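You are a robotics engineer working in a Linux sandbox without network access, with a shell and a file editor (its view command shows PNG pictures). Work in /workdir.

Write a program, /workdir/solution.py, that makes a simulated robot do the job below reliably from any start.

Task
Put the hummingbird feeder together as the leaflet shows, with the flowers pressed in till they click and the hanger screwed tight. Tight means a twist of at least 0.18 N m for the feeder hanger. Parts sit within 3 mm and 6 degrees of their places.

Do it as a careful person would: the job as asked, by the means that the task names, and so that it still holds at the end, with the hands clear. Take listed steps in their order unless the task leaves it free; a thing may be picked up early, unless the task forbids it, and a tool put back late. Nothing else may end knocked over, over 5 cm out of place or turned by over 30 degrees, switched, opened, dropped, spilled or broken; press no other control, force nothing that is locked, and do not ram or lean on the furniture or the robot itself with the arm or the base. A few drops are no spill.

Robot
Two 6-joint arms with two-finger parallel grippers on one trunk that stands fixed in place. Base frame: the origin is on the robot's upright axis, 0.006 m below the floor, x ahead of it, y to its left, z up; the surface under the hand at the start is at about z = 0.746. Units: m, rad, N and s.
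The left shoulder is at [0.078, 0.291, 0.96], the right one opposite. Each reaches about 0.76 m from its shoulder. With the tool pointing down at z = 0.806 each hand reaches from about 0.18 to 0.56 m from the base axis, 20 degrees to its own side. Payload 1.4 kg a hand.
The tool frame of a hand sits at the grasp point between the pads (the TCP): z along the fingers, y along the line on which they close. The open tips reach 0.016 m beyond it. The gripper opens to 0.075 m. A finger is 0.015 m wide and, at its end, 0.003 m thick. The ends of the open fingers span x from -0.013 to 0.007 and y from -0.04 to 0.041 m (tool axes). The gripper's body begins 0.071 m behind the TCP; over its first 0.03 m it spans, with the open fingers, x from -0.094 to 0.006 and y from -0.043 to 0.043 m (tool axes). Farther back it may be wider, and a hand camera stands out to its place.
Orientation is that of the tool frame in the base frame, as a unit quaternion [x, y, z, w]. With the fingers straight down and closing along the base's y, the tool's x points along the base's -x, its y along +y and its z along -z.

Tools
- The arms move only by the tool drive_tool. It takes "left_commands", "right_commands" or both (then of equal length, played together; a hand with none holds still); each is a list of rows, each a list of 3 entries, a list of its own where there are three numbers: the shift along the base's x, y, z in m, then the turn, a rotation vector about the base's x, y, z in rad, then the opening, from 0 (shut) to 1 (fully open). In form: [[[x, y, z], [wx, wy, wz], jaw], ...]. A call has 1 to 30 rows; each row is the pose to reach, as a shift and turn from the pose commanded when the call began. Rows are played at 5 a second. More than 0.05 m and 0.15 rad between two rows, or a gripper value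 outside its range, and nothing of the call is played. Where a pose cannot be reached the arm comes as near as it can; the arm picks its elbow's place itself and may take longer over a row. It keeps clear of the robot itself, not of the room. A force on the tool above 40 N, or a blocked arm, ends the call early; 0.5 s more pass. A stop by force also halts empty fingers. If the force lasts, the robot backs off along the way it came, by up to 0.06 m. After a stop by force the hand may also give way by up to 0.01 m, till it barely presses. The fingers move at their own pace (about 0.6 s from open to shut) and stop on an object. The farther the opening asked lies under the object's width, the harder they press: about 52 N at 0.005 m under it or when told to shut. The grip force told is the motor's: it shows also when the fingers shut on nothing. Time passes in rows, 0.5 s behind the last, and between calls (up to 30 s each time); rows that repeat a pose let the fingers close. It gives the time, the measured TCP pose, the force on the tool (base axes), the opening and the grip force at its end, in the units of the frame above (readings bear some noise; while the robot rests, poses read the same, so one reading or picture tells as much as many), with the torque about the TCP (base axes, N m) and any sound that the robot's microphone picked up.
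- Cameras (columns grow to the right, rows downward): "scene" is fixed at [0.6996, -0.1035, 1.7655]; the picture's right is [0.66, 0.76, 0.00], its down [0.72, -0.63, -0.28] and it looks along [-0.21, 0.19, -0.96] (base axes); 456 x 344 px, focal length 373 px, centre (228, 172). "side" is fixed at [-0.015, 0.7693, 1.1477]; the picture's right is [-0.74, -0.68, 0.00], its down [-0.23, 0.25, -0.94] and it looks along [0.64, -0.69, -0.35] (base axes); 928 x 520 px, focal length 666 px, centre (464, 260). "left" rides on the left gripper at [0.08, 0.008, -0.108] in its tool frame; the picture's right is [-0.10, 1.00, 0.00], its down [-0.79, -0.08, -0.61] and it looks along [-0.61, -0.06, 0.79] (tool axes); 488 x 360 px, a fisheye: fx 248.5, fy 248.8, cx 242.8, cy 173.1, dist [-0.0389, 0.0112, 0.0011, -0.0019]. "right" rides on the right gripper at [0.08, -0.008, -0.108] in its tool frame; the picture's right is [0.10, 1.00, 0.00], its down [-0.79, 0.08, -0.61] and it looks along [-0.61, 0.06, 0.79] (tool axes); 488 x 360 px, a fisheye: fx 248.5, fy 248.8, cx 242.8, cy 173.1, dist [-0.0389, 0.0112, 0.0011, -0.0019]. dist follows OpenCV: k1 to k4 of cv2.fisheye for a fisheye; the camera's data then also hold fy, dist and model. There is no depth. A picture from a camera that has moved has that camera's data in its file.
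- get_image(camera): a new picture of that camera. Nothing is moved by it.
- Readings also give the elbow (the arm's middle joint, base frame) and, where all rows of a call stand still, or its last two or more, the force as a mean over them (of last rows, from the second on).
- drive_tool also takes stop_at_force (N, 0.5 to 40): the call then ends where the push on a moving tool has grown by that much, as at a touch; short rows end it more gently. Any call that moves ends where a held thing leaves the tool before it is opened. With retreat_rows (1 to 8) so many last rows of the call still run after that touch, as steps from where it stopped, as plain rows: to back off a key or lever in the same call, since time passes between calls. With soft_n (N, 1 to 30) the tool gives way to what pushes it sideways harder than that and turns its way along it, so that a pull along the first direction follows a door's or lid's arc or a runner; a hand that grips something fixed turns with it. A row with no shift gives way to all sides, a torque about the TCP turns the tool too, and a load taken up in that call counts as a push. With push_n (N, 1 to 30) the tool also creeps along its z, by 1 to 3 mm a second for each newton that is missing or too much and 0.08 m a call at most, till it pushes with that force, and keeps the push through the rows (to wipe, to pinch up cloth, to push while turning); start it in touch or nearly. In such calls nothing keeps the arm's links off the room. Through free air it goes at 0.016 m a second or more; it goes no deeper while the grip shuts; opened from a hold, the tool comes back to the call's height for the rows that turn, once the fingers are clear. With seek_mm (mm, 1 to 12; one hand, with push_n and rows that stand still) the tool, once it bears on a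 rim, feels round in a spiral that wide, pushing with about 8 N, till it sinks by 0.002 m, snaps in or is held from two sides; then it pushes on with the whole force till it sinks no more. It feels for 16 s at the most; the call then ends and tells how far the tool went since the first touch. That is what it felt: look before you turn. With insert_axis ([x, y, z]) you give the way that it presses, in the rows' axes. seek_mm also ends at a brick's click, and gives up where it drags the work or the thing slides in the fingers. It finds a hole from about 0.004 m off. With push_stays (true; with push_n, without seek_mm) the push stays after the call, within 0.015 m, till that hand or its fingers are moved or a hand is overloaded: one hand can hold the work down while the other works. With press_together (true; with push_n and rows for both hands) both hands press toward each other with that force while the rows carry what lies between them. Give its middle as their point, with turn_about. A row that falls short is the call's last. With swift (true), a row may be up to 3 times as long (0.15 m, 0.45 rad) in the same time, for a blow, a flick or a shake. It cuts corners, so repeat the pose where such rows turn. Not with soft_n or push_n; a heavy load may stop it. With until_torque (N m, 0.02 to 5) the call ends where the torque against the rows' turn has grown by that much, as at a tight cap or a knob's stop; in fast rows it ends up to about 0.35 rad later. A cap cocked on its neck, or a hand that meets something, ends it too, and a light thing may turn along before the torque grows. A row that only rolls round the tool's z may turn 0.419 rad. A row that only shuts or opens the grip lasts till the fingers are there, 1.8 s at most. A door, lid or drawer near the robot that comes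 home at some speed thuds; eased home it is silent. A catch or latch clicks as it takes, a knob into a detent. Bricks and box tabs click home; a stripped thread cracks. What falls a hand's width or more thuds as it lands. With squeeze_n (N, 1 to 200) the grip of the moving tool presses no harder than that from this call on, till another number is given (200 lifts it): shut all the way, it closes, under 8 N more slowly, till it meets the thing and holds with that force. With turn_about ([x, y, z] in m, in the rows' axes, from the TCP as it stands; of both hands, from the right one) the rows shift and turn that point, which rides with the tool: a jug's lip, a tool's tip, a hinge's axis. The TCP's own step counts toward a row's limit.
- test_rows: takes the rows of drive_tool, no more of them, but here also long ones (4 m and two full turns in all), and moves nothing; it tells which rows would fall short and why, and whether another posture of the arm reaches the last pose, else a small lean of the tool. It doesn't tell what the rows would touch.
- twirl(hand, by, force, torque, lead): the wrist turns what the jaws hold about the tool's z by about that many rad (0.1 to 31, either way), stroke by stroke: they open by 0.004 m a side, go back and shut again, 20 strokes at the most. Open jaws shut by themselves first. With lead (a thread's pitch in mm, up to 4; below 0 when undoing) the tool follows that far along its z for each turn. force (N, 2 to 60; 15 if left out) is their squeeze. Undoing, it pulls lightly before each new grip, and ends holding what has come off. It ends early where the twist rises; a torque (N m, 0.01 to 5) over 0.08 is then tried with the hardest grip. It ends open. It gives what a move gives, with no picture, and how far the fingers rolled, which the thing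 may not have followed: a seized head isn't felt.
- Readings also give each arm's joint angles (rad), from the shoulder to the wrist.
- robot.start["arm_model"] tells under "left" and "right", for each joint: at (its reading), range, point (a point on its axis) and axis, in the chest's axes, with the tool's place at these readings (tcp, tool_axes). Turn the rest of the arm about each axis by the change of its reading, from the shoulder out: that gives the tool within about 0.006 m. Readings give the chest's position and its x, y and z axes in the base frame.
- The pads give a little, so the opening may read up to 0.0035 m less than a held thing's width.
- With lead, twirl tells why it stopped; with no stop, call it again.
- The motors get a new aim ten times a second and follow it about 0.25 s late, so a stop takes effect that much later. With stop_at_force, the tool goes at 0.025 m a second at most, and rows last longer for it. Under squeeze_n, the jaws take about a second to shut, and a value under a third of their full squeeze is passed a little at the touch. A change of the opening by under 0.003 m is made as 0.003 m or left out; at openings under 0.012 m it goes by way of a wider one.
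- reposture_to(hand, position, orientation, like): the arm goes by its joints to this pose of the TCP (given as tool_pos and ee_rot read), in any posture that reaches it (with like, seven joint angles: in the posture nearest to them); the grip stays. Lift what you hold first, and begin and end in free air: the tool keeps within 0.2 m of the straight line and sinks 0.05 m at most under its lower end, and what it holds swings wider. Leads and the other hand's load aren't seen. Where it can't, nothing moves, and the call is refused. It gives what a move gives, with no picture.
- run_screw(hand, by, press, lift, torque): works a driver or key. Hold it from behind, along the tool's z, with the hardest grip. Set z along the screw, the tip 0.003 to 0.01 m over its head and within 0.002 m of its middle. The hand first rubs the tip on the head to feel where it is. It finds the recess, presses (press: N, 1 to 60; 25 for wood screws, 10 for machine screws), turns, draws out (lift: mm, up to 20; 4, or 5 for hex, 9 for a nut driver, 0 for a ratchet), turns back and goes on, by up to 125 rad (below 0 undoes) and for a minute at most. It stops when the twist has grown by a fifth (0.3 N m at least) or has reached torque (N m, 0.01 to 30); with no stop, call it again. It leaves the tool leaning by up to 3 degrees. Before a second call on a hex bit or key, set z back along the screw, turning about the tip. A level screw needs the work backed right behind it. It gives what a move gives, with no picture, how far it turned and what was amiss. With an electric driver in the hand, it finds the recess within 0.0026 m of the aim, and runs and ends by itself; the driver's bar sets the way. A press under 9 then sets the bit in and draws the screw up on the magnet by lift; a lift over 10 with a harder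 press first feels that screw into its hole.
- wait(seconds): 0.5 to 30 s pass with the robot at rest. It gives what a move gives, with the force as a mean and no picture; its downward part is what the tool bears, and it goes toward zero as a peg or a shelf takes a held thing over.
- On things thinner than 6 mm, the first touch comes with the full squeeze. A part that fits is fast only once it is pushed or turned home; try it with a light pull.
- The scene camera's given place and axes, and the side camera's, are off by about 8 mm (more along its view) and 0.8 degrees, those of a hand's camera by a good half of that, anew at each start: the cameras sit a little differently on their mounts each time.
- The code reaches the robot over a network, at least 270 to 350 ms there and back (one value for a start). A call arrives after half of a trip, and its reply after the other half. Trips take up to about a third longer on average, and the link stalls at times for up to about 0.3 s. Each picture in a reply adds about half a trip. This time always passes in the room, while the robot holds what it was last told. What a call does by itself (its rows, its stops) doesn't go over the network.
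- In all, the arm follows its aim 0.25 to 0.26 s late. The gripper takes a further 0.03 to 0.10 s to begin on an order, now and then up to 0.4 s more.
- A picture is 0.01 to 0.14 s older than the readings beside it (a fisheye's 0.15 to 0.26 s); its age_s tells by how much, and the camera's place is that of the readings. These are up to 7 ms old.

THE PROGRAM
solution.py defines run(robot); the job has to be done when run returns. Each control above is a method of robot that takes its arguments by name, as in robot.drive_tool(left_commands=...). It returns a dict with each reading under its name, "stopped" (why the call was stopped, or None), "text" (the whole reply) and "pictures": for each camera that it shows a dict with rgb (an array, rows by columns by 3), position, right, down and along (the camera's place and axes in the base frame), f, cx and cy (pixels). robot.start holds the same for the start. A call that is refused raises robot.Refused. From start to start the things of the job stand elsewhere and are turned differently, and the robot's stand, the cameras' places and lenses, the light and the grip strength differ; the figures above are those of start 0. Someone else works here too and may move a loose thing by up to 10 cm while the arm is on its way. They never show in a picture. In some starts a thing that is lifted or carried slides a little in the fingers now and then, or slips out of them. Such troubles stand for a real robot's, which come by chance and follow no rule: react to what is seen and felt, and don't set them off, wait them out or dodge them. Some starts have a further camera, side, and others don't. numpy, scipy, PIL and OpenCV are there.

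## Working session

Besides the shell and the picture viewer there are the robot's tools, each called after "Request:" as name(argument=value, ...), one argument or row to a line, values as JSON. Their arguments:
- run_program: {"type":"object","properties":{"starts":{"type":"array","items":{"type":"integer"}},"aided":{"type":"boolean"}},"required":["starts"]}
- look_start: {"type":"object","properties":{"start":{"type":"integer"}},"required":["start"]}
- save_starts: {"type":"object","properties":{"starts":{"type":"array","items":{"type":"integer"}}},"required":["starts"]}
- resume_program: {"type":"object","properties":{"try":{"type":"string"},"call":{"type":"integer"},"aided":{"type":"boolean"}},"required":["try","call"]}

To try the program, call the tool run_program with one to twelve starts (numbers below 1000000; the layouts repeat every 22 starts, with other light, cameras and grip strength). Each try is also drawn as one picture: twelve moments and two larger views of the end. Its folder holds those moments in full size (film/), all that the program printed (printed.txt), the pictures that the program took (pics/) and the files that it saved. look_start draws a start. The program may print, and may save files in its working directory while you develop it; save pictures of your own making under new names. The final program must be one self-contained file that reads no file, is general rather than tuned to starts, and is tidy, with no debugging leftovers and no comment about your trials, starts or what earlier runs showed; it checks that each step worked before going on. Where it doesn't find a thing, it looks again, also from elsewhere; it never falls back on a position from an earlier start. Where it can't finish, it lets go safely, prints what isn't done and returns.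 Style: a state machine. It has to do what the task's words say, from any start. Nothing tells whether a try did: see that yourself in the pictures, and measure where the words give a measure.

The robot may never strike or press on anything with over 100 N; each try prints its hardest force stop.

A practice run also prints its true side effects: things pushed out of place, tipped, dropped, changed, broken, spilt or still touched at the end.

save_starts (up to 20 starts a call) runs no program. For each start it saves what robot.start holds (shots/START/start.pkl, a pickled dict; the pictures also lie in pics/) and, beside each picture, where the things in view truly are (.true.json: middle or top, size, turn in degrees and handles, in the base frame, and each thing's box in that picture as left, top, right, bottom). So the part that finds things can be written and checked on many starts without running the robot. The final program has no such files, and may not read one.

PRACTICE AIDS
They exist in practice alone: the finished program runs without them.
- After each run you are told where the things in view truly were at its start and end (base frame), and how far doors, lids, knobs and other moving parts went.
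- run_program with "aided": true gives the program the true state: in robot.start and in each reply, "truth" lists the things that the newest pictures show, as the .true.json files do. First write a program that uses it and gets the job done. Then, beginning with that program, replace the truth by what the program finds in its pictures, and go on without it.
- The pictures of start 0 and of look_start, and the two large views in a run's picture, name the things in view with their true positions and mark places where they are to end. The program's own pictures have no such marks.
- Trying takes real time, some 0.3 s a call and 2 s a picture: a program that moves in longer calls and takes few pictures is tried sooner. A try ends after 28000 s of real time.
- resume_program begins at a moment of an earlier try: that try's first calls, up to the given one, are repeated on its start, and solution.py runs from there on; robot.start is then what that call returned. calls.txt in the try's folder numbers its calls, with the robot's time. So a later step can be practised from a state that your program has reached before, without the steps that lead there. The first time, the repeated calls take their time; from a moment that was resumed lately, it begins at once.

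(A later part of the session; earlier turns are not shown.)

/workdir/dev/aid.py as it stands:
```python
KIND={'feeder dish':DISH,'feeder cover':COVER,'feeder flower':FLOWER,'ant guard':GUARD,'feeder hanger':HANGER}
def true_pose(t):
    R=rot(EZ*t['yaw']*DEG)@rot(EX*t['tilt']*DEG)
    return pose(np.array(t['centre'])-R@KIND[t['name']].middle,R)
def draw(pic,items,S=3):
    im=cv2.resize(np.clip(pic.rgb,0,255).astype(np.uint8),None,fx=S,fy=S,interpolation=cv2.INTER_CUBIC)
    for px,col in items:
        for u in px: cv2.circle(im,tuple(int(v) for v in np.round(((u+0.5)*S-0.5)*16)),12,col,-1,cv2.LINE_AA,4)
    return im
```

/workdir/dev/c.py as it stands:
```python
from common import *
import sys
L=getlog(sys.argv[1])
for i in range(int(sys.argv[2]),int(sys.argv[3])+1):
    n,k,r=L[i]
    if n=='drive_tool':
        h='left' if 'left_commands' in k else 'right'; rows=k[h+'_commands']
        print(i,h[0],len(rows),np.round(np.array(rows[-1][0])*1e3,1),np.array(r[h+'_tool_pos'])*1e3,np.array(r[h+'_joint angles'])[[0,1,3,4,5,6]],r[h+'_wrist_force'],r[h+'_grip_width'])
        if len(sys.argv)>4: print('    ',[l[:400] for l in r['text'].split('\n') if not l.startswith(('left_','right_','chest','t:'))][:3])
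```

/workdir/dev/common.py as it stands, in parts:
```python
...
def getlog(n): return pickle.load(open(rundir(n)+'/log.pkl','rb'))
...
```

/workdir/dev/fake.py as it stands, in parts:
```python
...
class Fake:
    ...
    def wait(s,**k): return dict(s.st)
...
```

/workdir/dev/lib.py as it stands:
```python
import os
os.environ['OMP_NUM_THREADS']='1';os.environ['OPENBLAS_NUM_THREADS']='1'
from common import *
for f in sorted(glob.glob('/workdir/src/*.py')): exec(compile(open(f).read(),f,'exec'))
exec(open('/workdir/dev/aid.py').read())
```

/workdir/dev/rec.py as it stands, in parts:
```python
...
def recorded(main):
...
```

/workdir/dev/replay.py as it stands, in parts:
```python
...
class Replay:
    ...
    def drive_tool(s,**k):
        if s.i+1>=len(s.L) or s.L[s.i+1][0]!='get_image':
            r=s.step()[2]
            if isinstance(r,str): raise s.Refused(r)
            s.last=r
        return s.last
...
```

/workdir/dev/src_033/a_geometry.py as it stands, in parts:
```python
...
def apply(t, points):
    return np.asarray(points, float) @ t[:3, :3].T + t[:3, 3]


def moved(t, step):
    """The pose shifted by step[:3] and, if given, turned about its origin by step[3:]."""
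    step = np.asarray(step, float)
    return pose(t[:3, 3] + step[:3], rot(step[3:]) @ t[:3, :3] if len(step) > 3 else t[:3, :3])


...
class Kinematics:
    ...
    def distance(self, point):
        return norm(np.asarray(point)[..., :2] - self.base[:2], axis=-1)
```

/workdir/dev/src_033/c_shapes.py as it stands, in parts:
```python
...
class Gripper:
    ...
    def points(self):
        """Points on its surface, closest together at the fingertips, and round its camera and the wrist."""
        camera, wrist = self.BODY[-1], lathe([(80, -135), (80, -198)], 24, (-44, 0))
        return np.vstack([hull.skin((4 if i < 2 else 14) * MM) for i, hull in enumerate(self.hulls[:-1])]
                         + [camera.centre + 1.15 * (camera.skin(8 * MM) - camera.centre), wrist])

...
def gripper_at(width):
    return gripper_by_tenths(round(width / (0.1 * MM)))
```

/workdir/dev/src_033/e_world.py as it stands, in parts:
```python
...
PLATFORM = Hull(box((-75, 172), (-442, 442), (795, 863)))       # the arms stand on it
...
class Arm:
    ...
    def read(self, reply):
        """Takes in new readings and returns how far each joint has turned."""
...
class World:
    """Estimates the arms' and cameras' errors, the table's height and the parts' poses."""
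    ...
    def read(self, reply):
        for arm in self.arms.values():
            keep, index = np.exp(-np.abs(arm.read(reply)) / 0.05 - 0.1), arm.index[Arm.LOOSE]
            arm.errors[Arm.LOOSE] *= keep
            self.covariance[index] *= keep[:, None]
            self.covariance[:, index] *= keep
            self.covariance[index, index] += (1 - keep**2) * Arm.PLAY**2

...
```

```bash
cd /workdir; cat src/g_plan.py; grep -n "def keeps_apart" -B3 -A32 src/e_world.py; grep -n "PLATFORM\|def under_platform" src/*.py
```

```text
# ---------------------------------------------------------------------------
# Planning grasps and regrasps
#
# In a proper grasp the fingers close on a level line across a part's axis.  Pitch and tilt
# are angles about that line, so the grasp keeps their difference, its lean.
# ---------------------------------------------------------------------------
# Where a part is held: how high on its axis, how wide it is there, and that point's tool x and z.
Grip = namedtuple("Grip", "height width ahead depth")


def grips_in_mm(table):
    return {shape: Grip(*np.multiply(grip, MM)) for shape, grip in table.items()}


GRIPS = grips_in_mm({DISH: (66, 10, 0, 9), COVER: (24, 31, 0, 7), FLOWER: (21.5, 24, 0, 9.5),
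                     GUARD: (12, 48, 0, 10), HANGER: (11.5, 28, 0, 8)})
FOOT_GRIPS = grips_in_mm({FLOWER: (12.3, 24, -4, 6.5), GUARD: (4, 48, -2, 7)})        # from the underside
STUD_GRIP = Grip(77.5 * MM, 5 * MM, 2 * MM, 11.5 * MM)
RAKE_GRIP = Grip(0, 0, 2 * MM, 9.5 * MM)
# Tilts (degrees) at which a part may be let go over the table, and the tilts it then settles at.
RELEASES = {DISH: {0: 0}, COVER: {0: 0}, FLOWER: {0: 0, 75: 75, 90: 75, 100: 75},
            GUARD: {0: 0, 10: 0, 25: 0, 90: 90, 100: 90}, HANGER: {0: 0, 15: 0, 20: 0, 25: 0, 100: 100}}
YAWS = np.arange(-180, 180, 15) * DEG
PITCHES = np.arange(-40, 61, 5) * DEG
REGRASP_COST = 4.0
HOVER = 0.05


class Hold(namedtuple("Hold", "point yaw pitch tilt grip roll cost arm gap", defaults=(0.0, 0.0, None, 0.0))):
    """A way to hold a part: the point between the fingers, the tool's angles and the part's tilt."""

    @property
    def tool(self):
        axes = tool_axes(self.yaw, self.pitch, self.roll)
        return pose(self.point - axes @ [self.grip.ahead, 0, self.grip.depth], axes)

    @property
    def opening(self):
        return self.grip.width + self.gap

    @property
    def grasp(self):
        return self.arm, round((self.pitch - self.tilt) / (5 * DEG)) % 72

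    def dearer(self, cost):
        return self._replace(cost=self.cost + cost)


def tilt_along(at, yaw):
    """A part's tilt, positive where its foot points along the yaw."""
    return np.arctan2(-at[0, 2] * np.cos(yaw) - at[1, 2] * np.sin(yaw), at[2, 2])


def over(value, limit, scale):
    return (np.maximum(value - limit, 0) / scale)**2


class Planner:
    """Finds the cheapest chain of grasps that brings one part to where it is wanted."""

    def __init__(self, world, part):
        self.world, self.part, self.shape = world, part, part.shape
        self.tight, self.roomy = Relief(world, 2.5 * MM, part), Relief(world, 8 * MM, part)
        rod_covered = self.shape is DISH and any(guard.holder for guard in world.all(GUARD))
        self.grip = STUD_GRIP if rod_covered else GRIPS[self.shape]
        self.next = {}           # grasp -> (cost to the end, hold in which it is let go, whether that is the goal)

    def hold(self, at, yaw, pitch):
        tilt = tilt_along(at, yaw)
        from_foot = self.shape in FOOT_GRIPS and abs(wrap(pitch - tilt)) > 100 * DEG
        grip = FOOT_GRIPS[self.shape] if from_foot else self.grip
        return Hold(at[:3, 3] + at[:3, 2] * grip.height, yaw, pitch, tilt, grip)

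    def holds(self, at, yaws=YAWS, pitches=PITCHES):
        """The ways in which the arms can hold the part at this pose."""
        return self.rate([self.hold(at, yaw, pitch) for yaw in yaws for pitch in pitches])

    def rate(self, holds):
        """Keeps the holds that are within reach and clear, each with its arm, finger gap and cost."""
        tools = np.reshape([hold.tool for hold in holds], (-1, 4, 4))
        rooms, elbows = {}, {}
        for arm in self.world.arms.values():
            joints, room = arm.posture(np.array([tools, pose(EZ * HOVER) @ tools]))
            rooms[arm], elbows[arm] = np.minimum(room[0], room[1] + 0.04), joints[..., 2].min(0)
        some = np.flatnonzero(np.maximum(*rooms.values()) > 0.01)
        crowding, gaps = np.full(len(holds), np.inf), np.zeros(len(holds))
        for cost, relief, gap in ((0, self.roomy, 20 * MM), (1, self.tight, 16 * MM), (2.5, self.tight, 9 * MM)):
            clear = relief.clearance(tools[some], gripper_at(GRIPS[self.shape].width + gap).points) > 1.5 * MM
            crowding[some[clear]], gaps[some[clear]], some = cost, gap, some[~clear]
        rated = []
        for arm, room in rooms.items():
            for i in np.flatnonzero((room > 0.01) & (crowding < np.inf)):
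                hold, bearing = holds[i], arm.kinematics.bearing(holds[i].point)
                if arm.keeps_apart(tools[i]):
                    eyes = apply(tools[i], arm.mount[:3, 3]) + np.outer([0, HOVER], EZ)
                    blind = PLATFORM.hides(hold.point, eyes, 4 * MM).any()
                    cost = (crowding[i] + 4 * blind + 0.1 / (room[i] + 0.04) + 0.25 * wrap(hold.yaw - bearing)**2
                            + ((hold.pitch - 8 * DEG) / (45 * DEG))**4
                            + over(0.9, elbows[arm][i], 0.25) + over(0.62, elbows[arm][i], 0.08)
                            + 1.5 * sum(norm((tools[i] - tool) * [1, 1, 1, 10]) < 0.5 for tool in self.part.failures))
                    rated.append(hold._replace(arm=arm, gap=gaps[i]).dearer(cost))
        return rated

    @cached_property
    def spots(self):
        """Some free places on the table, each the roomiest of its neighbourhood."""
        places = self.world.table_places()
        room = self.tight.room(places)
        worth = (np.minimum(room, self.shape.extent + 0.07) - 0.2 * np.abs(self.world.reach(places) - 0.35)
                 - 0.06 * norm(places - self.world.middle(self.world.one(DISH))[:2], axis=1))
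        worth[room < self.shape.radius + (0.06 if self.shape is HANGER else 0.02)] = -1
        spots = []
        while len(spots) < 10 and worth.max() > -1:
            spots.append(places[worth.argmax()])
            worth[norm(places - spots[-1], axis=1) < 0.09] = -1
        return spots

    def offer(self, hold, cost, final):
        if cost < self.next.get(hold.grasp, (np.inf,))[0]:
            self.next[hold.grasp] = cost, hold, final

    def cost_from(self, hold):
        return hold.cost + self.next.get(hold.grasp, (np.inf,))[0]

    def add_goals(self, holds):
        for hold in holds:
            self.offer(hold, hold.cost, True)

    def add_regrasps(self):
        """Adds the ways that put the part down on the table and take it up again."""
        releases = {sign * a: sign * b for a, b in RELEASES[self.shape].items() for sign in (1, -1)}
        stops = []
        for tilt, rest in releases.items():
            at = self.shape.resting((0, 0), self.world.table + 3 * MM * (tilt != rest), tilt * DEG, -np.pi / 2)
            holds = [self.hold(at, 0, pitch) for pitch in PITCHES]
            for hold in self.rate([hold._replace(point=np.array([*spot, hold.point[2]]), yaw=yaw)
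                                   for spot in self.spots for yaw in YAWS for hold in holds]):
                heading = round(hold.yaw / DEG + 180 * (rest < 0)) % 360 if rest else None
                stops.append((hold, (*hold.point[:2], heading), abs(tilt - rest)))
        for _ in range(3):
            onward = {}
            for hold, place, fall in stops:
                if not fall:
                    onward[place] = min(onward.get(place, np.inf), self.cost_from(hold))
            for hold, place, fall in stops:
                self.offer(hold, hold.cost + REGRASP_COST + (fall / 15)**2 + onward.get(place, np.inf), False)

    def best_pick(self):
        """The best proper grasp of the part where it lies, or None."""
        at = self.world.pose(self.part)
        heading = np.arctan2(at[1, 2], at[0, 2])
        holds = self.holds(at, YAWS if abs(at[2, 2]) > 0.98 else [heading, heading + np.pi])
        if min(map(self.cost_from, holds), default=0) > REGRASP_COST + 1:
            self.add_regrasps()
        return min((hold for hold in holds if self.cost_from(hold) < np.inf), key=self.cost_from, default=None)

    def best_release(self, held):
        """For a part in the hand: the hold in which to let it go, or None, and whether that is the goal."""
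        if self.cost_from(held._replace(cost=0)) > REGRASP_COST + 1:
            self.add_regrasps()
        return self.next.get(held.grasp, (0, None, False))[1:]

    def pinches(self):
        """All the ways to get the part between the fingers, proper or not, the cheapest first."""
        world, at, grip = self.world, self.world.pose(self.part), GRIPS[self.shape]
        grip = grip._replace(height={FLOWER: 15 * MM, GUARD: 8 * MM, HANGER: 9 * MM}.get(self.shape, grip.height))
        centre = apply(at, EZ * grip.height)
        bearing = min(world.arms.values(), key=lambda arm: arm.kinematics.distance(centre)).kinematics.bearing(centre)
        rolls = {FLOWER: (0, 20, 28, 36, 44), GUARD: (0, 8, 15)}.get(self.shape, (0,))
        angles = {*product(range(-180, 180, 15), range(-40, 60, 10), [0]),
                  *product((0, -8, 8, -20, 20), [20, 35, 45, *range(50, 70, 2)], {*rolls, *np.negative(rolls)})}
        holds = self.rate([
            Hold(centre + EZ * rise * MM, bearing + swing * DEG, pitch * DEG, 0,
                 grip._replace(depth=grip.depth + short * MM), roll * DEG, rise / 4 + short / 2 + (roll / 40)**2)
            for (swing, pitch, roll), rise, short in product(angles, (0, 2, 4), (0, 3))])
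        for hold in sorted(holds, key=lambda hold: hold.cost):
            fingers = apply(inv(at) @ hold.tool, gripper_at(hold.opening - 4 * MM).points)
            if all(hull.distance(fingers).min() > 0 for hull in self.shape.screens):
                yield hold

    def best_drop(self, pick, height, within):
        """The hold that sets a part down on a free place as it was picked, held so high over the table."""
        kinematics, places = pick.arm.kinematics, self.world.table_places()[::3]
        reach, way = kinematics.distance(places), norm(places - self.world.middle(self.part)[:2], axis=1)
        room = np.minimum(self.tight.room(places) - self.shape.extent * (2 if self.shape is HANGER else 1), 0.07)
        cost = over(reach, 0.4, 0.1) + over(0.3, reach, 0.05) - room / 0.02 + way / 0.2
        drops = self.rate([
            pick._replace(point=np.r_[places[i], self.world.table + height], cost=cost[i],
                          yaw=kinematics.bearing(places[i]) + swing * DEG)
            for i in sorted(np.flatnonzero((room > 0.01) & (reach < within)), key=cost.item)[:400]
            for swing in (0, -40, 40)])
        return min((drop for drop in drops if drop.arm is pick.arm), key=lambda hold: hold.cost, default=None)

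    def best_haul(self):
        """For a part beyond a proper grasp: a pinch with which it can be brought to a better place."""
        at = self.world.pose(self.part)
        foot = apply(at, self.shape.points)[:, 2].min()
        for pick in islice(self.pinches(), 10):
            if self.best_drop(pick, pick.point[2] - foot, max(self.world.reach(pick.point) - 0.05, 0.45)):
                return pick
        return None

    def best_rake(self):
        """For a part at the very end of the reach: the fingertips laid flat over its top, to draw it nearer."""
        points = apply(self.world.pose(self.part), self.shape.points)
        top = points[points[:, 2] > points[:, 2].max() - 2 * MM].mean(0) + EZ * 4 * MM
        ways = product(self.world.arms.values(), range(58, 76, 2), (-75, 75)) if self.world.reach(top) > 0.64 else []
        holds = self.rate([Hold(top, arm.kinematics.bearing(top), pitch * DEG, 0, RAKE_GRIP, roll * DEG, 8)
                           for arm, pitch, roll in ways])
        return min(holds, key=lambda hold: hold.cost, default=None)


125-        """Rough joint readings for true tool poses, and the least room to any limit."""
126-        return self.kinematics.solve(inv(self.stand) @ tools, self.errors[self.OFFSET])
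127-
128:    def keeps_apart(self, tool):
129-        """Whether the hand would stay clear of its own shoulder, of the trunk and of the other, parked arm."""
130-        kinematics = self.kinematics
131-        wrist, camera = apply(tool, [kinematics.wrist, self.given_mount[:3, 3]])
132-        parked = kinematics.base * [1, -1, 1] + EX * 0.17
133-        return (kinematics.distance(camera) > 0.088 and kinematics.distance(wrist) > 0.125
134-                and kinematics.bearing(wrist) * self.side > -68 * DEG and norm((wrist - parked)[:2]) > 0.19)
135-
136-    @lru_cache(maxsize=8)
137-    def links(self, joints):
138-        """Solids round the upper arm, the forearm, the wrist link and its motor."""
139-        tool, p, axes = self.kinematics.chain(joints + self.errors[self.OFFSET])
140-        p, wrist = apply(self.stand, p), apply(self.stand @ tool, self.kinematics.wrist)
141-        motor = wrist + 1.9 * (p[4] - wrist)
142-        links = (p[1], p[2], 48), (p[2], p[3], 45), (p[3], wrist, 42), (wrist, motor, 34)
143-        return [Hull(bar(*link)) for link in links]
144-
145-
146-class Part:
147-    """A thing; its pose is relative to its holder: the table (None), an arm or another part."""
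148-
149-    def __init__(self, shape, at, index):
150-        self.shape, self.local, self.index = shape, at, index
151-        self.holder = None
152-        self.spin_known = False
153-        self.proof = 0.0             # the greatest share of its whole outline that a picture has borne out
154-        self.done = False            # it is home on the feeder
155-        self.clicked = False
156-        self.presses = 0
157-        self.failures = []           # the tool poses with which the work on it has gone wrong
158-
159-    def rides_on(self, holder):
160-        return self.holder is holder or (isinstance(self.holder, Part) and self.holder.rides_on(holder))
src/e_world.py:4:PLATFORM = Hull(box((-75, 172), (-442, 442), (795, 863)))       # the arms stand on it
src/e_world.py:7:def under_platform(points):
src/e_world.py:9:    underside = PLATFORM.corners[:, 2].min()
src/e_world.py:10:    return (points[:, 2] < underside) & (PLATFORM.distance(points * [1, 1, 0] + EZ * PLATFORM.centre) < 0)
src/e_world.py:324:        return [(side * EY * PLATFORM.corners[:, 1].max(), side * EY) for side in (1, -1)]
src/e_world.py:372:        solids = self.solids(subjects) + [(np.eye(4), [PLATFORM], 0)]
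src/f_relief.py:16:        self.add(PLATFORM.corners, slope=100)
src/g_plan.py:96:                    blind = PLATFORM.hides(hold.point, eyes, 4 * MM).any()
src/h_rig.py:260:                blind = PLATFORM.hides(eye, place + circle(20, 0, 8), 0).mean()
```

```bash
cd /workdir/dev; python3 c.py 036_start5016 414 424 1 | cut -c1-260; echo; python3 c.py 036_start5025 426 436 1| cut -c1-260; sed -n 1,125p ../src/e_world.py
```

```text
414 r 27 [-2.7  5.7  0.9] [ 285.8 -123.9  829.3] [ 0.817  0.201  2.243  0.635  1.578 -1.393] [0.0, 0.4, 0.2] 0.0437
     ["right joints allow a turn about the tool's z of: [3.665, -0.524]"]
416 r 2 [1.5 1.9 0.5] [ 287.2 -121.4  830.1] [ 0.82   0.201  2.241  0.63   1.578 -1.398] [0.3, 0.5, -0.2] 0.0437
     ["right joints allow a turn about the tool's z of: [3.665, -0.524]"]
417 r 2 [-0.5 -0.8 -0.3] [ 286.5 -122.8  829. ] [ 0.819  0.201  2.246  0.627  1.578 -1.398] [0.3, 0.9, 0.0] 0.0437
     ["right joints allow a turn about the tool's z of: [3.665, -0.524]"]
418 r 2 [ 0.3 -1.1 -0.1] [ 286.9 -123.8  829.6] [ 0.819  0.201  2.244  0.634  1.583 -1.396] [0.4, 0.8, 1.1] 0.0437
     ["right joints allow a turn about the tool's z of: [3.665, -0.524]"]
419 r 3 [0. 0. 0.] [ 286.7 -123.7  829.5] [ 0.819  0.201  2.243  0.635  1.585 -1.4  ] [0.0, -0.3, 0.7] 0.027
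     ["right joints allow a turn about the tool's z of: [3.665, -0.524]"]
420 r 2 [0. 0. 0.] [ 286.7 -123.8  829.5] [ 0.819  0.201  2.244  0.634  1.583 -1.4  ] [0.2, 0.6, 0.5] 0.0267
     ["right joints allow a turn about the tool's z of: [3.665, -0.524]"]
421 r 4 [-49.2 -21.4 -39.2] [ 281.5 -124.   825.1] [ 0.824  0.206  2.255  0.628  1.566 -1.398] [0.1, 0.3, 23.8] 0.0267
     ["right hand out of reach, approached as far as the arm can: row 4 (row 4: the arm would meet the robot's body; short by 0.003 m and 0.017 rad)", "right joints allow a turn about the tool's z of: [3.665, 0.0]"]
422 r 4 [-0.9 -0.5 -0.7] [ 281.5 -124.5  825. ] [ 0.822  0.209  2.251  0.634  1.567 -1.395] [1.2, 0.1, 23.4] 0.0267
     ["right joints allow a turn about the tool's z of: [3.665, 0.0]"]
423 r 1 [0. 0. 0.] [ 276.7 -126.4  820.3] [ 0.824  0.222  2.257  0.635  1.557 -1.391] [1.3, 0.7, 19.1] 0.0387
     ["right joints allow a turn about the tool's z of: [3.665, 0.0]"]
424 r 12 [-5.  -2.1 57.2] [ 234.4 -148.7  847.9] [ 0.819  0.148  2.217  0.923  1.457 -1.382] [0.1, -0.3, -0.2] 0.0397
     ["right joints allow a turn about the tool's z of: [3.665, -0.524]"]

426 r 4 [ 6.  11.6 14.2] [276.1 -94.6 833.6] [0.628 0.271 2.126 0.737 1.597 1.405] [0.8, 0.7, -0.5] 0.0264
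     ["right joints allow a turn about the tool's z of: [0.524, -3.665]"]
427 r 1 [0. 0. 0.] [276.7 -95.  834.5] [0.625 0.267 2.129 0.735 1.593 1.405] [-0.2, -0.3, 0.6] 0.0444
     ["right joints allow a turn about the tool's z of: [0.524, -3.665]"]
428 r 27 [1.2 4.8 2.7] [278.6 -90.9 836.7] [ 0.922  0.271  2.122  0.735  1.595 -1.442] [0.2, 0.1, -0.6] 0.0444
     ["right joints allow a turn about the tool's z of: [3.665, -0.524]"]
430 r 2 [-0.2  0.3  0.4] [278.2 -90.5 836.6] [ 0.925  0.271  2.124  0.735  1.597 -1.442] [0.6, 0.1, 0.5] 0.0444
     ["right joints allow a turn about the tool's z of: [3.665, -0.524]"]
431 r 3 [0. 0. 0.] [278.4 -90.4 837.5] [ 0.925  0.265  2.126  0.733  1.6   -1.445] [-0.2, -0.2, 0.8] 0.0266
     ["right joints allow a turn about the tool's z of: [3.665, -0.524]"]
432 r 2 [0. 0. 0.] [278.2 -90.2 837.4] [ 0.927  0.267  2.126  0.733  1.6   -1.445] [-1.3, -0.2, 0.3] 0.0262
     ["right joints allow a turn about the tool's z of: [3.665, -0.524]"]
433 r 4 [-42.9 -19.6 -43.3] [276.9 -90.2 835.1] [ 0.923  0.271  2.128  0.731  1.587 -1.449] [-0.4, -0.9, 23.3] 0.0262
     ["right hand out of reach, approached as far as the arm can: row 4 (row 4: the arm would meet the robot's body; short by 0.006 m and 0.017 rad)", "right joints allow a turn about the tool's z of: [3.665, 0.0]"]
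434 r 4 [-1.8  0.2 -0.2] [275.1 -90.1 834.4] [ 0.927  0.271  2.131  0.731  1.587 -1.447] [-0.8, -1.0, 22.7] 0.0262
     ["right joints allow a turn about the tool's z of: [3.665, 0.0]"]
435 r 1 [0. 0. 0.] [275.3 -91.6 832.1] [ 0.93   0.276  2.136  0.723  1.595 -1.447] [-0.5, -1.1, -0.5] 0.0372
     ["right joints allow a turn about the tool's z of: [3.665, -0.524]", 'stops so far: 1, the hardest at 53 N', 'stopped in row 1 (right hand): the force on the tool passed its limit at 53 N (the readings are from after the stop); the commanded pose is now t
436 r 4 [-1.8  0.2 -0.2] [270.6 -90.1 829.5] [ 0.932  0.276  2.145  0.717  1.573 -1.443] [0.3, 0.1, 0.2] 0.0401
     ["right joints allow a turn about the tool's z of: [3.665, -0.524]", 'stops so far: 1, the hardest at 53 N']
# ---------------------------------------------------------------------------
# What is known about the arms, the cameras and the parts (one Kalman filter)
# ---------------------------------------------------------------------------
PLATFORM = Hull(box((-75, 172), (-442, 442), (795, 863)))       # the arms stand on it


def under_platform(points):
    """Which points lie in the gap between the platform and the table."""
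    underside = PLATFORM.corners[:, 2].min()
    return (points[:, 2] < underside) & (PLATFORM.distance(points * [1, 1, 0] + EZ * PLATFORM.centre) < 0)


def lever(offset):
    """Carries a step (shift, turn) from one point to another that lies at the offset."""
    out = np.eye(6)
    out[:3, 3:] = -skew(offset)
    return out


def spread_of(shift, turn, axes=np.eye(3)):
    """Covariance of a step from deviations in mm and degrees along the given axes."""
    both = np.kron(np.eye(2), axes) * np.r_[np.multiply(shift, MM), np.multiply(turn, DEG)]
    return both @ both.T


def slack_of(shape, sight):
    """How far a fit may be off; most along the line of sight, where only the shape's size tells."""
    depth = 0.6 * norm(sight) / shape.extent * min(1, 0.03 / shape.extent)
    return spread_of(shape.slack + EZ * depth, [shape.slack * MM / shape.extent / DEG] * 3, rot(turn_onto(EZ, sight)))


def hidden_by(solids, eye, points):
    """Which points lie behind any of the solids, given as (change into their frame, hulls, margin)."""
    hidden = np.zeros(len(points), bool)
    for into, hulls, margin in solids:
        a, b = apply(into, eye), apply(into, points)
        for hull in hulls:
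            hidden |= hull.hides(a, b, margin)
    return hidden


def spins(shape, at, count):
    """Poses turned evenly about the shape's axis, till its look repeats."""
    if not shape.fold:
        return [at]
    return [at @ pose(axes=rot(EZ * wrap(2 * np.pi * i / count) / shape.fold)) for i in range(count)]


class Arm:
    """One arm's readings, and the model of how its true pose differs from them."""

    # Joint offsets, base shift and lean, sag, play in the joints, camera mount, and
    # steps of the tool that grow as the elbow straightens beyond each of the knees.
    MEAN = np.r_[0, 8, 8, 0, 0, 0,   0, 0, -2, 0, -21,   0.5, 0, 8,   [0] * 30] * 1e-3
    PLAY = np.array([1.2, 0.6, 0.7, 1.5, 2.0, 2.5]) * 1e-3
    KNEES = np.array([0.95, 0.77, 0.62])
    DEVIATION = np.r_[12, 15, 15, 50, 50, 50,   10, 4, 4, 4, 12,   0.5, 1, 5,   PLAY * 1e3,
                      5, 4, 5, 6, 6, 6,   np.kron([0.2, 1, 0.7], [12, 45, 15, 70, 25, 100])] * 1e-3
    OFFSET, BASE, SAG, LOOSE, MOUNT, STRETCH = (
        slice(a, b) for a, b in ((0, 6), (6, 11), (11, 14), (14, 20), (20, 26), (26, 44)))

    def __init__(self, name, start, index):
        self.name, self.index = name, index
        self.kinematics = Kinematics(start, name)
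        self.side = np.sign(self.kinematics.base[1])
        self.errors = self.MEAN.copy()
        self.joints, self.backlash = np.array(start[name + "_joint angles"])[Kinematics.USED], 0.0
        self.read(start)
        self.given_mount = inv(self.reading) @ Picture(name, start["pictures"][name]).given

    def read(self, reply):
        """Takes in new readings and returns how far each joint has turned."""
        name = self.name
        self.reading = pose(reply[name + "_tool_pos"], Rotation.from_quat(reply[name + "_ee_rot"]).as_matrix())
        self.width = reply[name + "_grip_width"]
        self.force = np.array(reply.get(name + "_mean force", reply[name + "_wrist_force"]))
        self.moment = np.array(reply[name + "_moment"])
        turn = np.array(reply[name + "_joint angles"])[Kinematics.USED] - self.joints
        self.joints = self.joints + turn
        self.backlash = np.clip(self.backlash - turn[0], -0.002, 0.002)
        return turn

    @property
    def mount(self):
        return moved(self.given_mount, self.errors[self.MOUNT])

    @property
    def stand(self):
        """The error in the place of the arm's base."""
        base = self.errors[self.BASE]
        return moved(turned(np.eye(4), np.r_[base[3:], 0], self.kinematics.base), base[:3])

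    def model(self, reading, joints):
        """The true tool pose for these readings, and its change with each error term."""
        tool, points, axes = self.kinematics.chain(joints)
        weights = [(1, 15, points[1:3].mean(0)), (2, 10, points[2:4].mean(0)), (3, 4.5, points[4]),
                   (4, 4, apply(tool, [-0.044, 0, -0.16])), (5, 7, apply(tool, [-0.04, 0, -0.09]))]
        load = sum(-w * cross(axes, at - points)[:, 2] * (np.arange(6) <= j) for j, w, at in weights)
        sag = load[:, None] * np.array([[0, 1, 0, 0, 0, 0], [0, 0, 1, 0, 0, 0], [0, 0, 0, 1, 1, 1]]).T
        hang = np.tanh(load / 0.05) * [0, 0, 0, 0.0022, 0.0017, 0.003] + self.backlash * np.eye(6)[0]
        e = self.errors
        true_joints = joints + e[self.OFFSET] + sag @ e[self.SAG] + e[self.LOOSE] + hang
        true = self.stand @ self.kinematics.chain(true_joints)[0] @ inv(tool) @ reading
        by_joint = self.kinematics.jacobian(true_joints)
        by_base = lever(true[:3, 3] - self.kinematics.base)[:, :5]
        by_stretch = np.kron(np.maximum(self.KNEES - joints[2], 0), np.kron(np.eye(2), rot(axes[0] * joints[0])))
        return (moved(true, by_stretch @ e[self.STRETCH]),
                np.hstack([by_joint, by_base, by_joint @ sag, by_joint, np.zeros((6, 6)), by_stretch]))

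    @property
    def tool(self):
        return self.model(self.reading, self.joints)[0]

    def reading_for(self, tool):
        """The reading at which the tool truly has this pose."""
        reading = tool @ inv(self.tool) @ self.reading
        for _ in range(3):
            reading = tool @ inv(self.model(reading, self.kinematics.solve(reading)[0])[0]) @ reading
        return reading

    def joints_for(self, tool):
        return self.kinematics.solve(self.reading_for(tool))[0]

    def posture(self, tools):
        """Rough joint readings for true tool poses, and the least room to any limit."""
```

```bash
cd /workdir/dev; cat x_self.py; cat t29.py; grep -n "class Kinematics" -A95 ../src/a_geometry.py
```

```text
def experiment(robot):
    J=Job(robot); W=J.world; rng=np.random.default_rng(int(abs(robot.start['left_tool_pos'][0])*1e4))
    for a in J.arms[::-1]: J.park(a)
    out=[]
    rel=Relief(W,0)
    for arm in J.arms:
        n=0
        while n<300:
            b=rng.uniform(-68,100)*DEG*arm.side; r=rng.uniform(.08,.36); z=rng.uniform(.76,1.05); p=rng.uniform(-40,65)*DEG; y=b+rng.choice([0,0,.3,1])*rng.uniform(-2,2)
            t=pose(np.r_[(arm.kinematics.base+r*rot(EZ*b)[:,0])[:2],z],tool_axes(y,p))
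            q,room=arm.kinematics.solve(t)
            pts=apply(t,gripper_at(.075).points)
            if room<.02 or not arm.keeps_apart(t) or PLATFORM.distance(pts).min()<0: continue
            n+=1
            s=step_to(J.servos[arm].command,t)
            try: txt=robot.test_rows(**{arm.name+'_commands':[[s[:3].tolist(),s[3:].tolist(),1.0]]})['text']
            except robot.Refused as e: txt='REF '+str(e)
            out.append((arm.name,t,q,txt))
    pickle.dump(out,open('self.pkl','wb'))
run=recorded(experiment)
from lib import *
import re,collections
D=pickle.load(open('../runs/031_start64/self.pkl','rb'))+pickle.load(open('../runs/031_start1/self.pkl','rb'))
C=collections.Counter(re.sub(r'[-0-9.]+','#',d[3]).replace('left','X').replace('right','X')[:260] for d in D)
for k,v in C.most_common(8): print(v,k)
W=World(getlog('031_start64')[0][2])
rows=[]
for h,t,q,txt in D:
    a=W.arms[h]; _,p,_=a.kinematics.chain(q); cam=apply(t,a.given_mount[:3,3])
    up=unit(p[2]-p[1]); s=np.clip((cam-p[1])@up,0,.26)
    d1=norm(cam-p[1]-s*up); d2=a.kinematics.distance(cam); pl=PLATFORM.distance(apply(t,gripper_at(.075).points)).min()
    wr=apply(t,a.kinematics.wrist)
    rows.append(('short' in txt and 'no row' not in txt,d1,d2,pl,a.kinematics.distance(wr),wr[2],q[1],q[2],q[3],t[2,3],q[0]*a.side,PLATFORM.distance(wr[None])[0]))
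R=np.array(rows); print(R[:,0].mean())
np.set_printoptions(precision=3,suppress=True,linewidth=160)
B=R[R[:,0]>0]; print(B[np.argsort(-B[:,2])][:45,1:])
print('----')
bad=np.array(['no clear' in d[3] for d in D]); ok=np.array(['every row' in d[3] for d in D])
B=R[bad]; print(B[np.argsort(-B[:,2])][:25,1:])
for lo in np.arange(0,.16,.01):
    m=(R[:,2]>=lo)&(R[:,2]<lo+.01); print(round(lo,2),'ok',(m&ok).sum(),'bad',(m&bad).sum(),'other',(m&~ok&~bad).sum())
m=R[:,2]>.09
for lo in np.arange(0,.03,.004):
    k=m&(R[:,3]>=lo)&(R[:,3]<lo+.004); print('pl',round(lo,3),'ok',(k&ok).sum(),'bad',(k&bad).sum(),'other',(k&~ok&~bad).sum())
112:class Kinematics:
113-    """Forward and closed-form inverse kinematics of one arm."""
114-
115-    USED = [0, 1, 3, 4, 5, 6]
116-    ZERO = np.array([0, 0, np.pi / 2, 0, np.pi / 2, 0])    # upper arm up, the rest straight ahead
117-
118-    def __init__(self, start, hand):
119-        model = start["arm_model"][hand]
120-        chest = np.array(start["chest position"], float)
121-        self.range = np.array(model["range"])[self.USED]
122-        self.zero = np.array(model["at"])[self.USED]
123-        self.points = np.array(model["point"])[self.USED] + chest
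124-        self.axes = unit(np.array(model["axis"])[self.USED])
125-        axes = Rotation.from_matrix(np.array(model["tool_axes"]).T).as_matrix()
126-        self.tool = pose(np.array(model["tcp"]) + chest, axes)
127-        tool, points, axes = self.chain(self.ZERO)
128-        self.zero, self.points, self.axes = self.ZERO, points, np.round(axes)
129-        self.tool = pose(tool[:3, 3], np.round(tool[:3, :3]))
130-        self.base = points[0]
131-        self.wrist = apply(inv(self.tool), [points[4, 0], points[3, 1], points[3, 2]])
132-
133-    def chain(self, q):
134-        """The tool's pose, and a point on and the direction of each joint's axis."""
135-        r, t = np.eye(3), np.zeros(3)
136-        points, axes = np.empty((6, 3)), np.empty((6, 3))
137-        for i in range(6):
138-            points[i], axes[i] = r @ self.points[i] + t, r @ self.axes[i]
139-            r = r @ rot(self.axes[i] * (q[i] - self.zero[i]))
140-            t = points[i] - r @ self.points[i]
141-        return pose(t, r) @ self.tool, points, axes
142-
143-    def jacobian(self, q):
144-        tool, points, axes = self.chain(q)
145-        return np.vstack([cross(axes, tool[:3, 3] - points).T, axes.T])
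146-
147-    def solve(self, tools, offsets=0.0):
148-        """Joint angles for (..., 4, 4) tool poses, and the least room (rad) to any limit."""
149-        p = self.points
150-        x, z = tools[..., :3, 0], tools[..., :3, 2]
151-        wrist = tools[..., :3, 3] + tools[..., :3, :3] @ self.wrist - [p[0, 0], p[0, 1], p[1, 2]]
152-        yaw = np.arctan2(wrist[..., 1], wrist[..., 0])
153-        ahead = np.stack([np.cos(yaw), np.sin(yaw), 0 * yaw], -1)
154-        aside = np.stack([-np.sin(yaw), np.cos(yaw), 0 * yaw], -1)
155-        pitch = np.arctan2(-z[..., 2], (z * ahead).sum(-1))
156-        swing = np.arcsin(np.clip((z * aside).sum(-1), -1, 1))
157-        under = -ahead * np.sin(pitch)[..., None] - EZ * np.cos(pitch)[..., None]
158-        roll = np.arctan2((cross(under, x) * z).sum(-1), (under * x).sum(-1))
159-        link = p[4, 0] - p[3, 0]
160-        r = np.hypot(wrist[..., 0], wrist[..., 1]) - (p[1, 0] - p[0, 0]) - link * np.cos(pitch)
161-        h = wrist[..., 2] + link * np.sin(pitch)
162-        upper, fore, span = norm(p[2] - p[1]), norm(p[3] - p[2]), np.hypot(r, h)
163-        bend = np.arccos(np.clip((span**2 - upper**2 - fore**2) / (2 * upper * fore), -1, 1))
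164-        lean = np.arctan2(r, h) - np.arctan2(fore * np.sin(bend), upper + fore * np.cos(bend))
165-        elbow = bend - np.arctan2(p[3, 0] - p[2, 0], p[3, 2] - p[2, 2])
166-        q = np.stack([yaw, lean, elbow, pitch - lean - elbow, swing, roll], -1)
167-        q = q * self.axes.sum(1) + self.ZERO - offsets
168-        room = np.minimum(q - self.range[:, 0], self.range[:, 1] - q).min(-1)
169-        return q, np.minimum(room, bend - 0.2 - 10 * np.maximum(span - upper - fore, 0))
170-
171-    def bearing(self, point):
172-        return np.arctan2(point[1] - self.base[1], point[0] - self.base[0])
173-
174-    def distance(self, point):
175-        return norm(np.asarray(point)[..., :2] - self.base[:2], axis=-1)
176-
177-
```

```bash
cd /workdir/dev; cat mk.sh; cat res.py; cat > x_short.py <<'EOF'
def experiment(robot):
    def go(shift,n):
        rows=[[(np.array(shift)*(i+1)/n).tolist(),[0,0,0],1.0] for i in range(n)]
        r=robot.drive_tool(right_commands=rows+rows[-1:])
        print(shift,np.round(np.array(r['right_tool_pos'])*1e3,1),r['right_wrist_force'],[l for l in r['text'].split('\n') if 'reach' in l or 'command' in l])
    print(robot.start['right_tool_pos'])
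    go([0,0,0.3],10); go([0,0,-0.05],4); go([0,0,-0.05],4); go([0,0,-0.05],4)
    r=robot.wait(seconds=.5); p=np.array(r['right_tool_pos'])
    go((np.array([.26,-.1,.95])-p).tolist(),8)
    go([0,0,-.1],6)
    go([-.1,0,0],10); go([.02,0,0],3); go([.02,0,0],3); go([.02,0,0],3)
run=recorded(experiment)
EOF
./mk.sh x_short.py
cat > t30.py <<'EOF'
from lib import *
for run,n in (('036_start5037',368),('036_start5016',421),('036_start5025',433)):
    L=getlog(run); W=World(L[0][2]); a=W.arms['right']
    print(L[n][0],list(L[n][1]))
    prev=[l for l in L[:n] if l[0]=='drive_tool'][-1][2]
    a.read(prev)
    for row in L[n][1]['right_commands']:
        c=moved(a.reading,np.r_[row[0],row[1]])
        pts=apply(c,gripper_at(.026).points); d=PLATFORM.distance(pts)
        print(np.round(row[0],3),np.round(row[1],2),round(d.min(),3),np.round(pts[d.argmin()],3),np.round(gripper_at(.026).points[d.argmin()],3))
EOF
python3 t30.py
```

```text
#!/bin/sh
cd /workdir
if [ -z "$1" ]; then cat src/*.py > solution.py; else cat src/*.py dev/aid.py dev/pack.py dev/rec.py $(for f in "$@"; do echo dev/$f; done) > solution.py; fi
python3 -m py_compile solution.py && rm -rf __pycache__
def restored(robot,run,n):
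    """a live Job with the world of that run's picture n"""
    D='/workdir/runs/'+run; S=pickle.load(open(D+'/snaps.pkl','rb')); L=pickle.load(open(D+'/log.pkl','rb')); s=S[n]
    robot.start=L[0][2]; robot.log[0]=L[0]; J=Job(robot); W=J.world; k=len(s['used'])
    for h,a in W.arms.items():
        cmd=a.reading.copy()
        for name,kw,p in L[1:n]:
            if name=='drive_tool':
                robot.last=p; a.read(p)
                if h+'_commands' in kw:
                    row=kw[h+'_commands'][-1]; cmd=a.reading.copy() if p['stopped'] else moved(cmd,np.r_[row[0],row[1]]); J.servos[a].opening=row[2]*FULL_OPENING
        J.servos[a].restart(); J.servos[a].command=cmd
    C=np.zeros((k,k)); C[np.triu_indices(k)]=s['cov']; C=C+np.triu(C,1).T; W.covariance=np.zeros((s['n'],)*2); W.covariance[np.ix_(s['used'],s['used'])]=C
    W.table=s['table']
    for k,v in s['stands'].items(): W.stands[k][0][:]=v
    for h,a in s['arms'].items():
        for k,v in a.items(): setattr(W.arms[h],k,v.copy() if v.ndim else float(v))
    W.parts=[Part(None,None,None) for _ in s['parts']]
    for p,d in zip(W.parts,s['parts']):
        vars(p).update(d); p.shape={q.name:q for q in COUNTS}[d['shape']]; h=d['holder']; p.holder=None if h is None else W.arms[h] if isinstance(h,str) else W.parts[h]
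        p.index=next(q for q in W.slots if q[0]==p.index[0])
        if isinstance(p.holder,Arm): J.part=p; J.arm=p.holder
    return J
def drive_job(J,state,stop=lambda J,state:False):
    for _ in range(MAX_STEPS):
        if state is State.DONE or stop(J,state): return
        try: state=getattr(J,state.value)()
        except Setback as e:
            print(state.value,e); J.setbacks+=1; state=State.RECOVER if J.setbacks<8 else State.GIVE_UP
drive_tool ['right_commands']
[-0.011 -0.005 -0.014] [-0.02  0.06 -0.  ] 0.014 [ 0.186 -0.017  0.877] [-0.094  0.037 -0.052]
[-0.022 -0.011 -0.027] [-0.04  0.11 -0.  ] 0.006 [ 0.178 -0.022  0.868] [-0.094  0.037 -0.052]
[-0.034 -0.018 -0.039] [-0.06  0.17 -0.01] -0.002 [ 0.17  -0.027  0.859] [-0.094  0.037 -0.052]
[-0.045 -0.025 -0.051] [-0.07  0.22 -0.01] -0.01 [ 0.162 -0.032  0.852] [-0.094  0.037 -0.052]
drive_tool ['right_commands']
[-0.012 -0.005 -0.011] [-0.01  0.06 -0.  ] 0.017 [ 0.189 -0.077  0.872] [-0.094  0.037 -0.052]
[-0.024 -0.01  -0.021] [-0.02  0.11 -0.  ] 0.008 [ 0.18  -0.082  0.866] [-0.094  0.037 -0.052]
[-0.036 -0.016 -0.031] [-0.04  0.16 -0.01] -0.001 [ 0.171 -0.086  0.86 ] [-0.094  0.037 -0.052]
[-0.049 -0.021 -0.039] [-0.05  0.22 -0.01] -0.008 [ 0.162 -0.091  0.855] [-0.094  0.037 -0.052]
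drive_tool ['right_commands']
[-0.01  -0.004 -0.012] [-0.01  0.05  0.  ] 0.015 [ 0.183 -0.048  0.878] [-0.094  0.027 -0.052]
[-0.021 -0.009 -0.023] [-0.03  0.1  -0.  ] 0.008 [ 0.175 -0.052  0.871] [-0.094  0.027 -0.052]
[-0.032 -0.014 -0.034] [-0.04  0.15 -0.  ] 0.001 [ 0.167 -0.056  0.864] [-0.094  0.027 -0.052]
[-0.043 -0.02  -0.043] [-0.05  0.21 -0.01] -0.005 [ 0.159 -0.06   0.858] [-0.094  0.027 -0.052]
```

Request:
run_program(
  starts=[1],
  aided=true,
)

```text
start 1: the program crashed; ended at 20 s after 11 calls; force stops 0; side effects: none; picture: runs/037_start1/film.png
truly, at the start (base frame, m): feeder dish middle [0.477, 0.077, 0.772], turned -88.0 degrees; feeder cover middle [0.49, 0.303, 0.747], turned -60.0 degrees; ant guard middle [0.425, -0.314, 0.74], turned -163.0 degrees; feeder flower middle [0.697, -0.206, 0.743], turned -32.0 degrees; feeder flower middle [0.57, -0.054, 0.743], turned -128.0 degrees; feeder flower middle [0.645, -0.03, 0.743], turned 26.0 degrees; feeder flower middle [0.65, -0.097, 0.743], turned 143.0 degrees; feeder flower middle [0.384, -0.239, 0.743], turned -129.0 degrees; feeder hanger middle [0.405, -0.104, 0.741], turned -45.0 degrees
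truly, at the end (base frame, m): feeder dish middle [0.477, 0.077, 0.772], turned -88.0 degrees; feeder cover middle [0.49, 0.303, 0.747], turned -60.0 degrees; ant guard middle [0.425, -0.314, 0.74], turned -163.0 degrees; feeder flower middle [0.697, -0.206, 0.743], turned -32.0 degrees; feeder flower middle [0.57, -0.054, 0.743], turned -128.0 degrees; feeder flower middle [0.645, -0.03, 0.743], turned 26.0 degrees; feeder flower middle [0.65, -0.097, 0.743], turned 143.0 degrees; feeder flower middle [0.384, -0.239, 0.743], turned -129.0 degrees; feeder hanger middle [0.405, -0.104, 0.741], turned -45.0 degrees
[0.3272, -0.2201, 0.9758]
[0, 0, 0.3] [ 326.  -220.7 1028.6] [-0.5, -0.1, -0.6] ['right hand out of reach, approached as far as the arm can: row 2 (row 2: joint 4 at its end (1 is at the shoulder); short by 0.007 m and 0.0 rad)']
[0, 0, -0.05] [ 327.5 -219.9  978.3] [1.2, -0.3, 0.6] []
[0, 0, -0.05] [ 328.2 -219.7  930.7] [1.0, 0.6, -0.6] []
[0, 0, -0.05] [ 327.2 -219.7  880.1] [-0.7, 0.0, 0.6] []
[-0.06719999999999998, 0.1197, 0.06989999999999996] [ 259.6 -101.   947.2] [0.3, -0.4, -0.7] []
[0, 0, -0.1] [259.9 -98.7 849.9] [-1.3, -0.6, 1.5] []
[-0.1, 0, 0] [170.4 -99.7 848.8] [0.5, -0.2, 0.2] ["right hand out of reach, approached as far as the arm can: row 10 (row 10: the arm would meet the robot's body; short by 0.012 m and 0.0 rad)"]
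[0.02, 0, 0] [189.1 -99.5 849.2] [-1.1, -0.8, -0.5] []
[0.02, 0, 0] [209.2 -99.6 849.2] [-0.5, -0.4, 0.4] []
[0.02, 0, 0] [229.6 -99.2 849.6] [-0.7, -0.3, -1.1] []
Traceback (most recent call last):
  File "solution.py", line 2501, in run
    if live: pickle.dump(REC.log,open('log.pkl','wb')); pickle.dump(SNAPS,open('snaps.pkl','wb')); OUT.close()
                                                                    ^^^^^
NameError: name 'SNAPS' is not defined. Did you mean: 'SEATS'?
```

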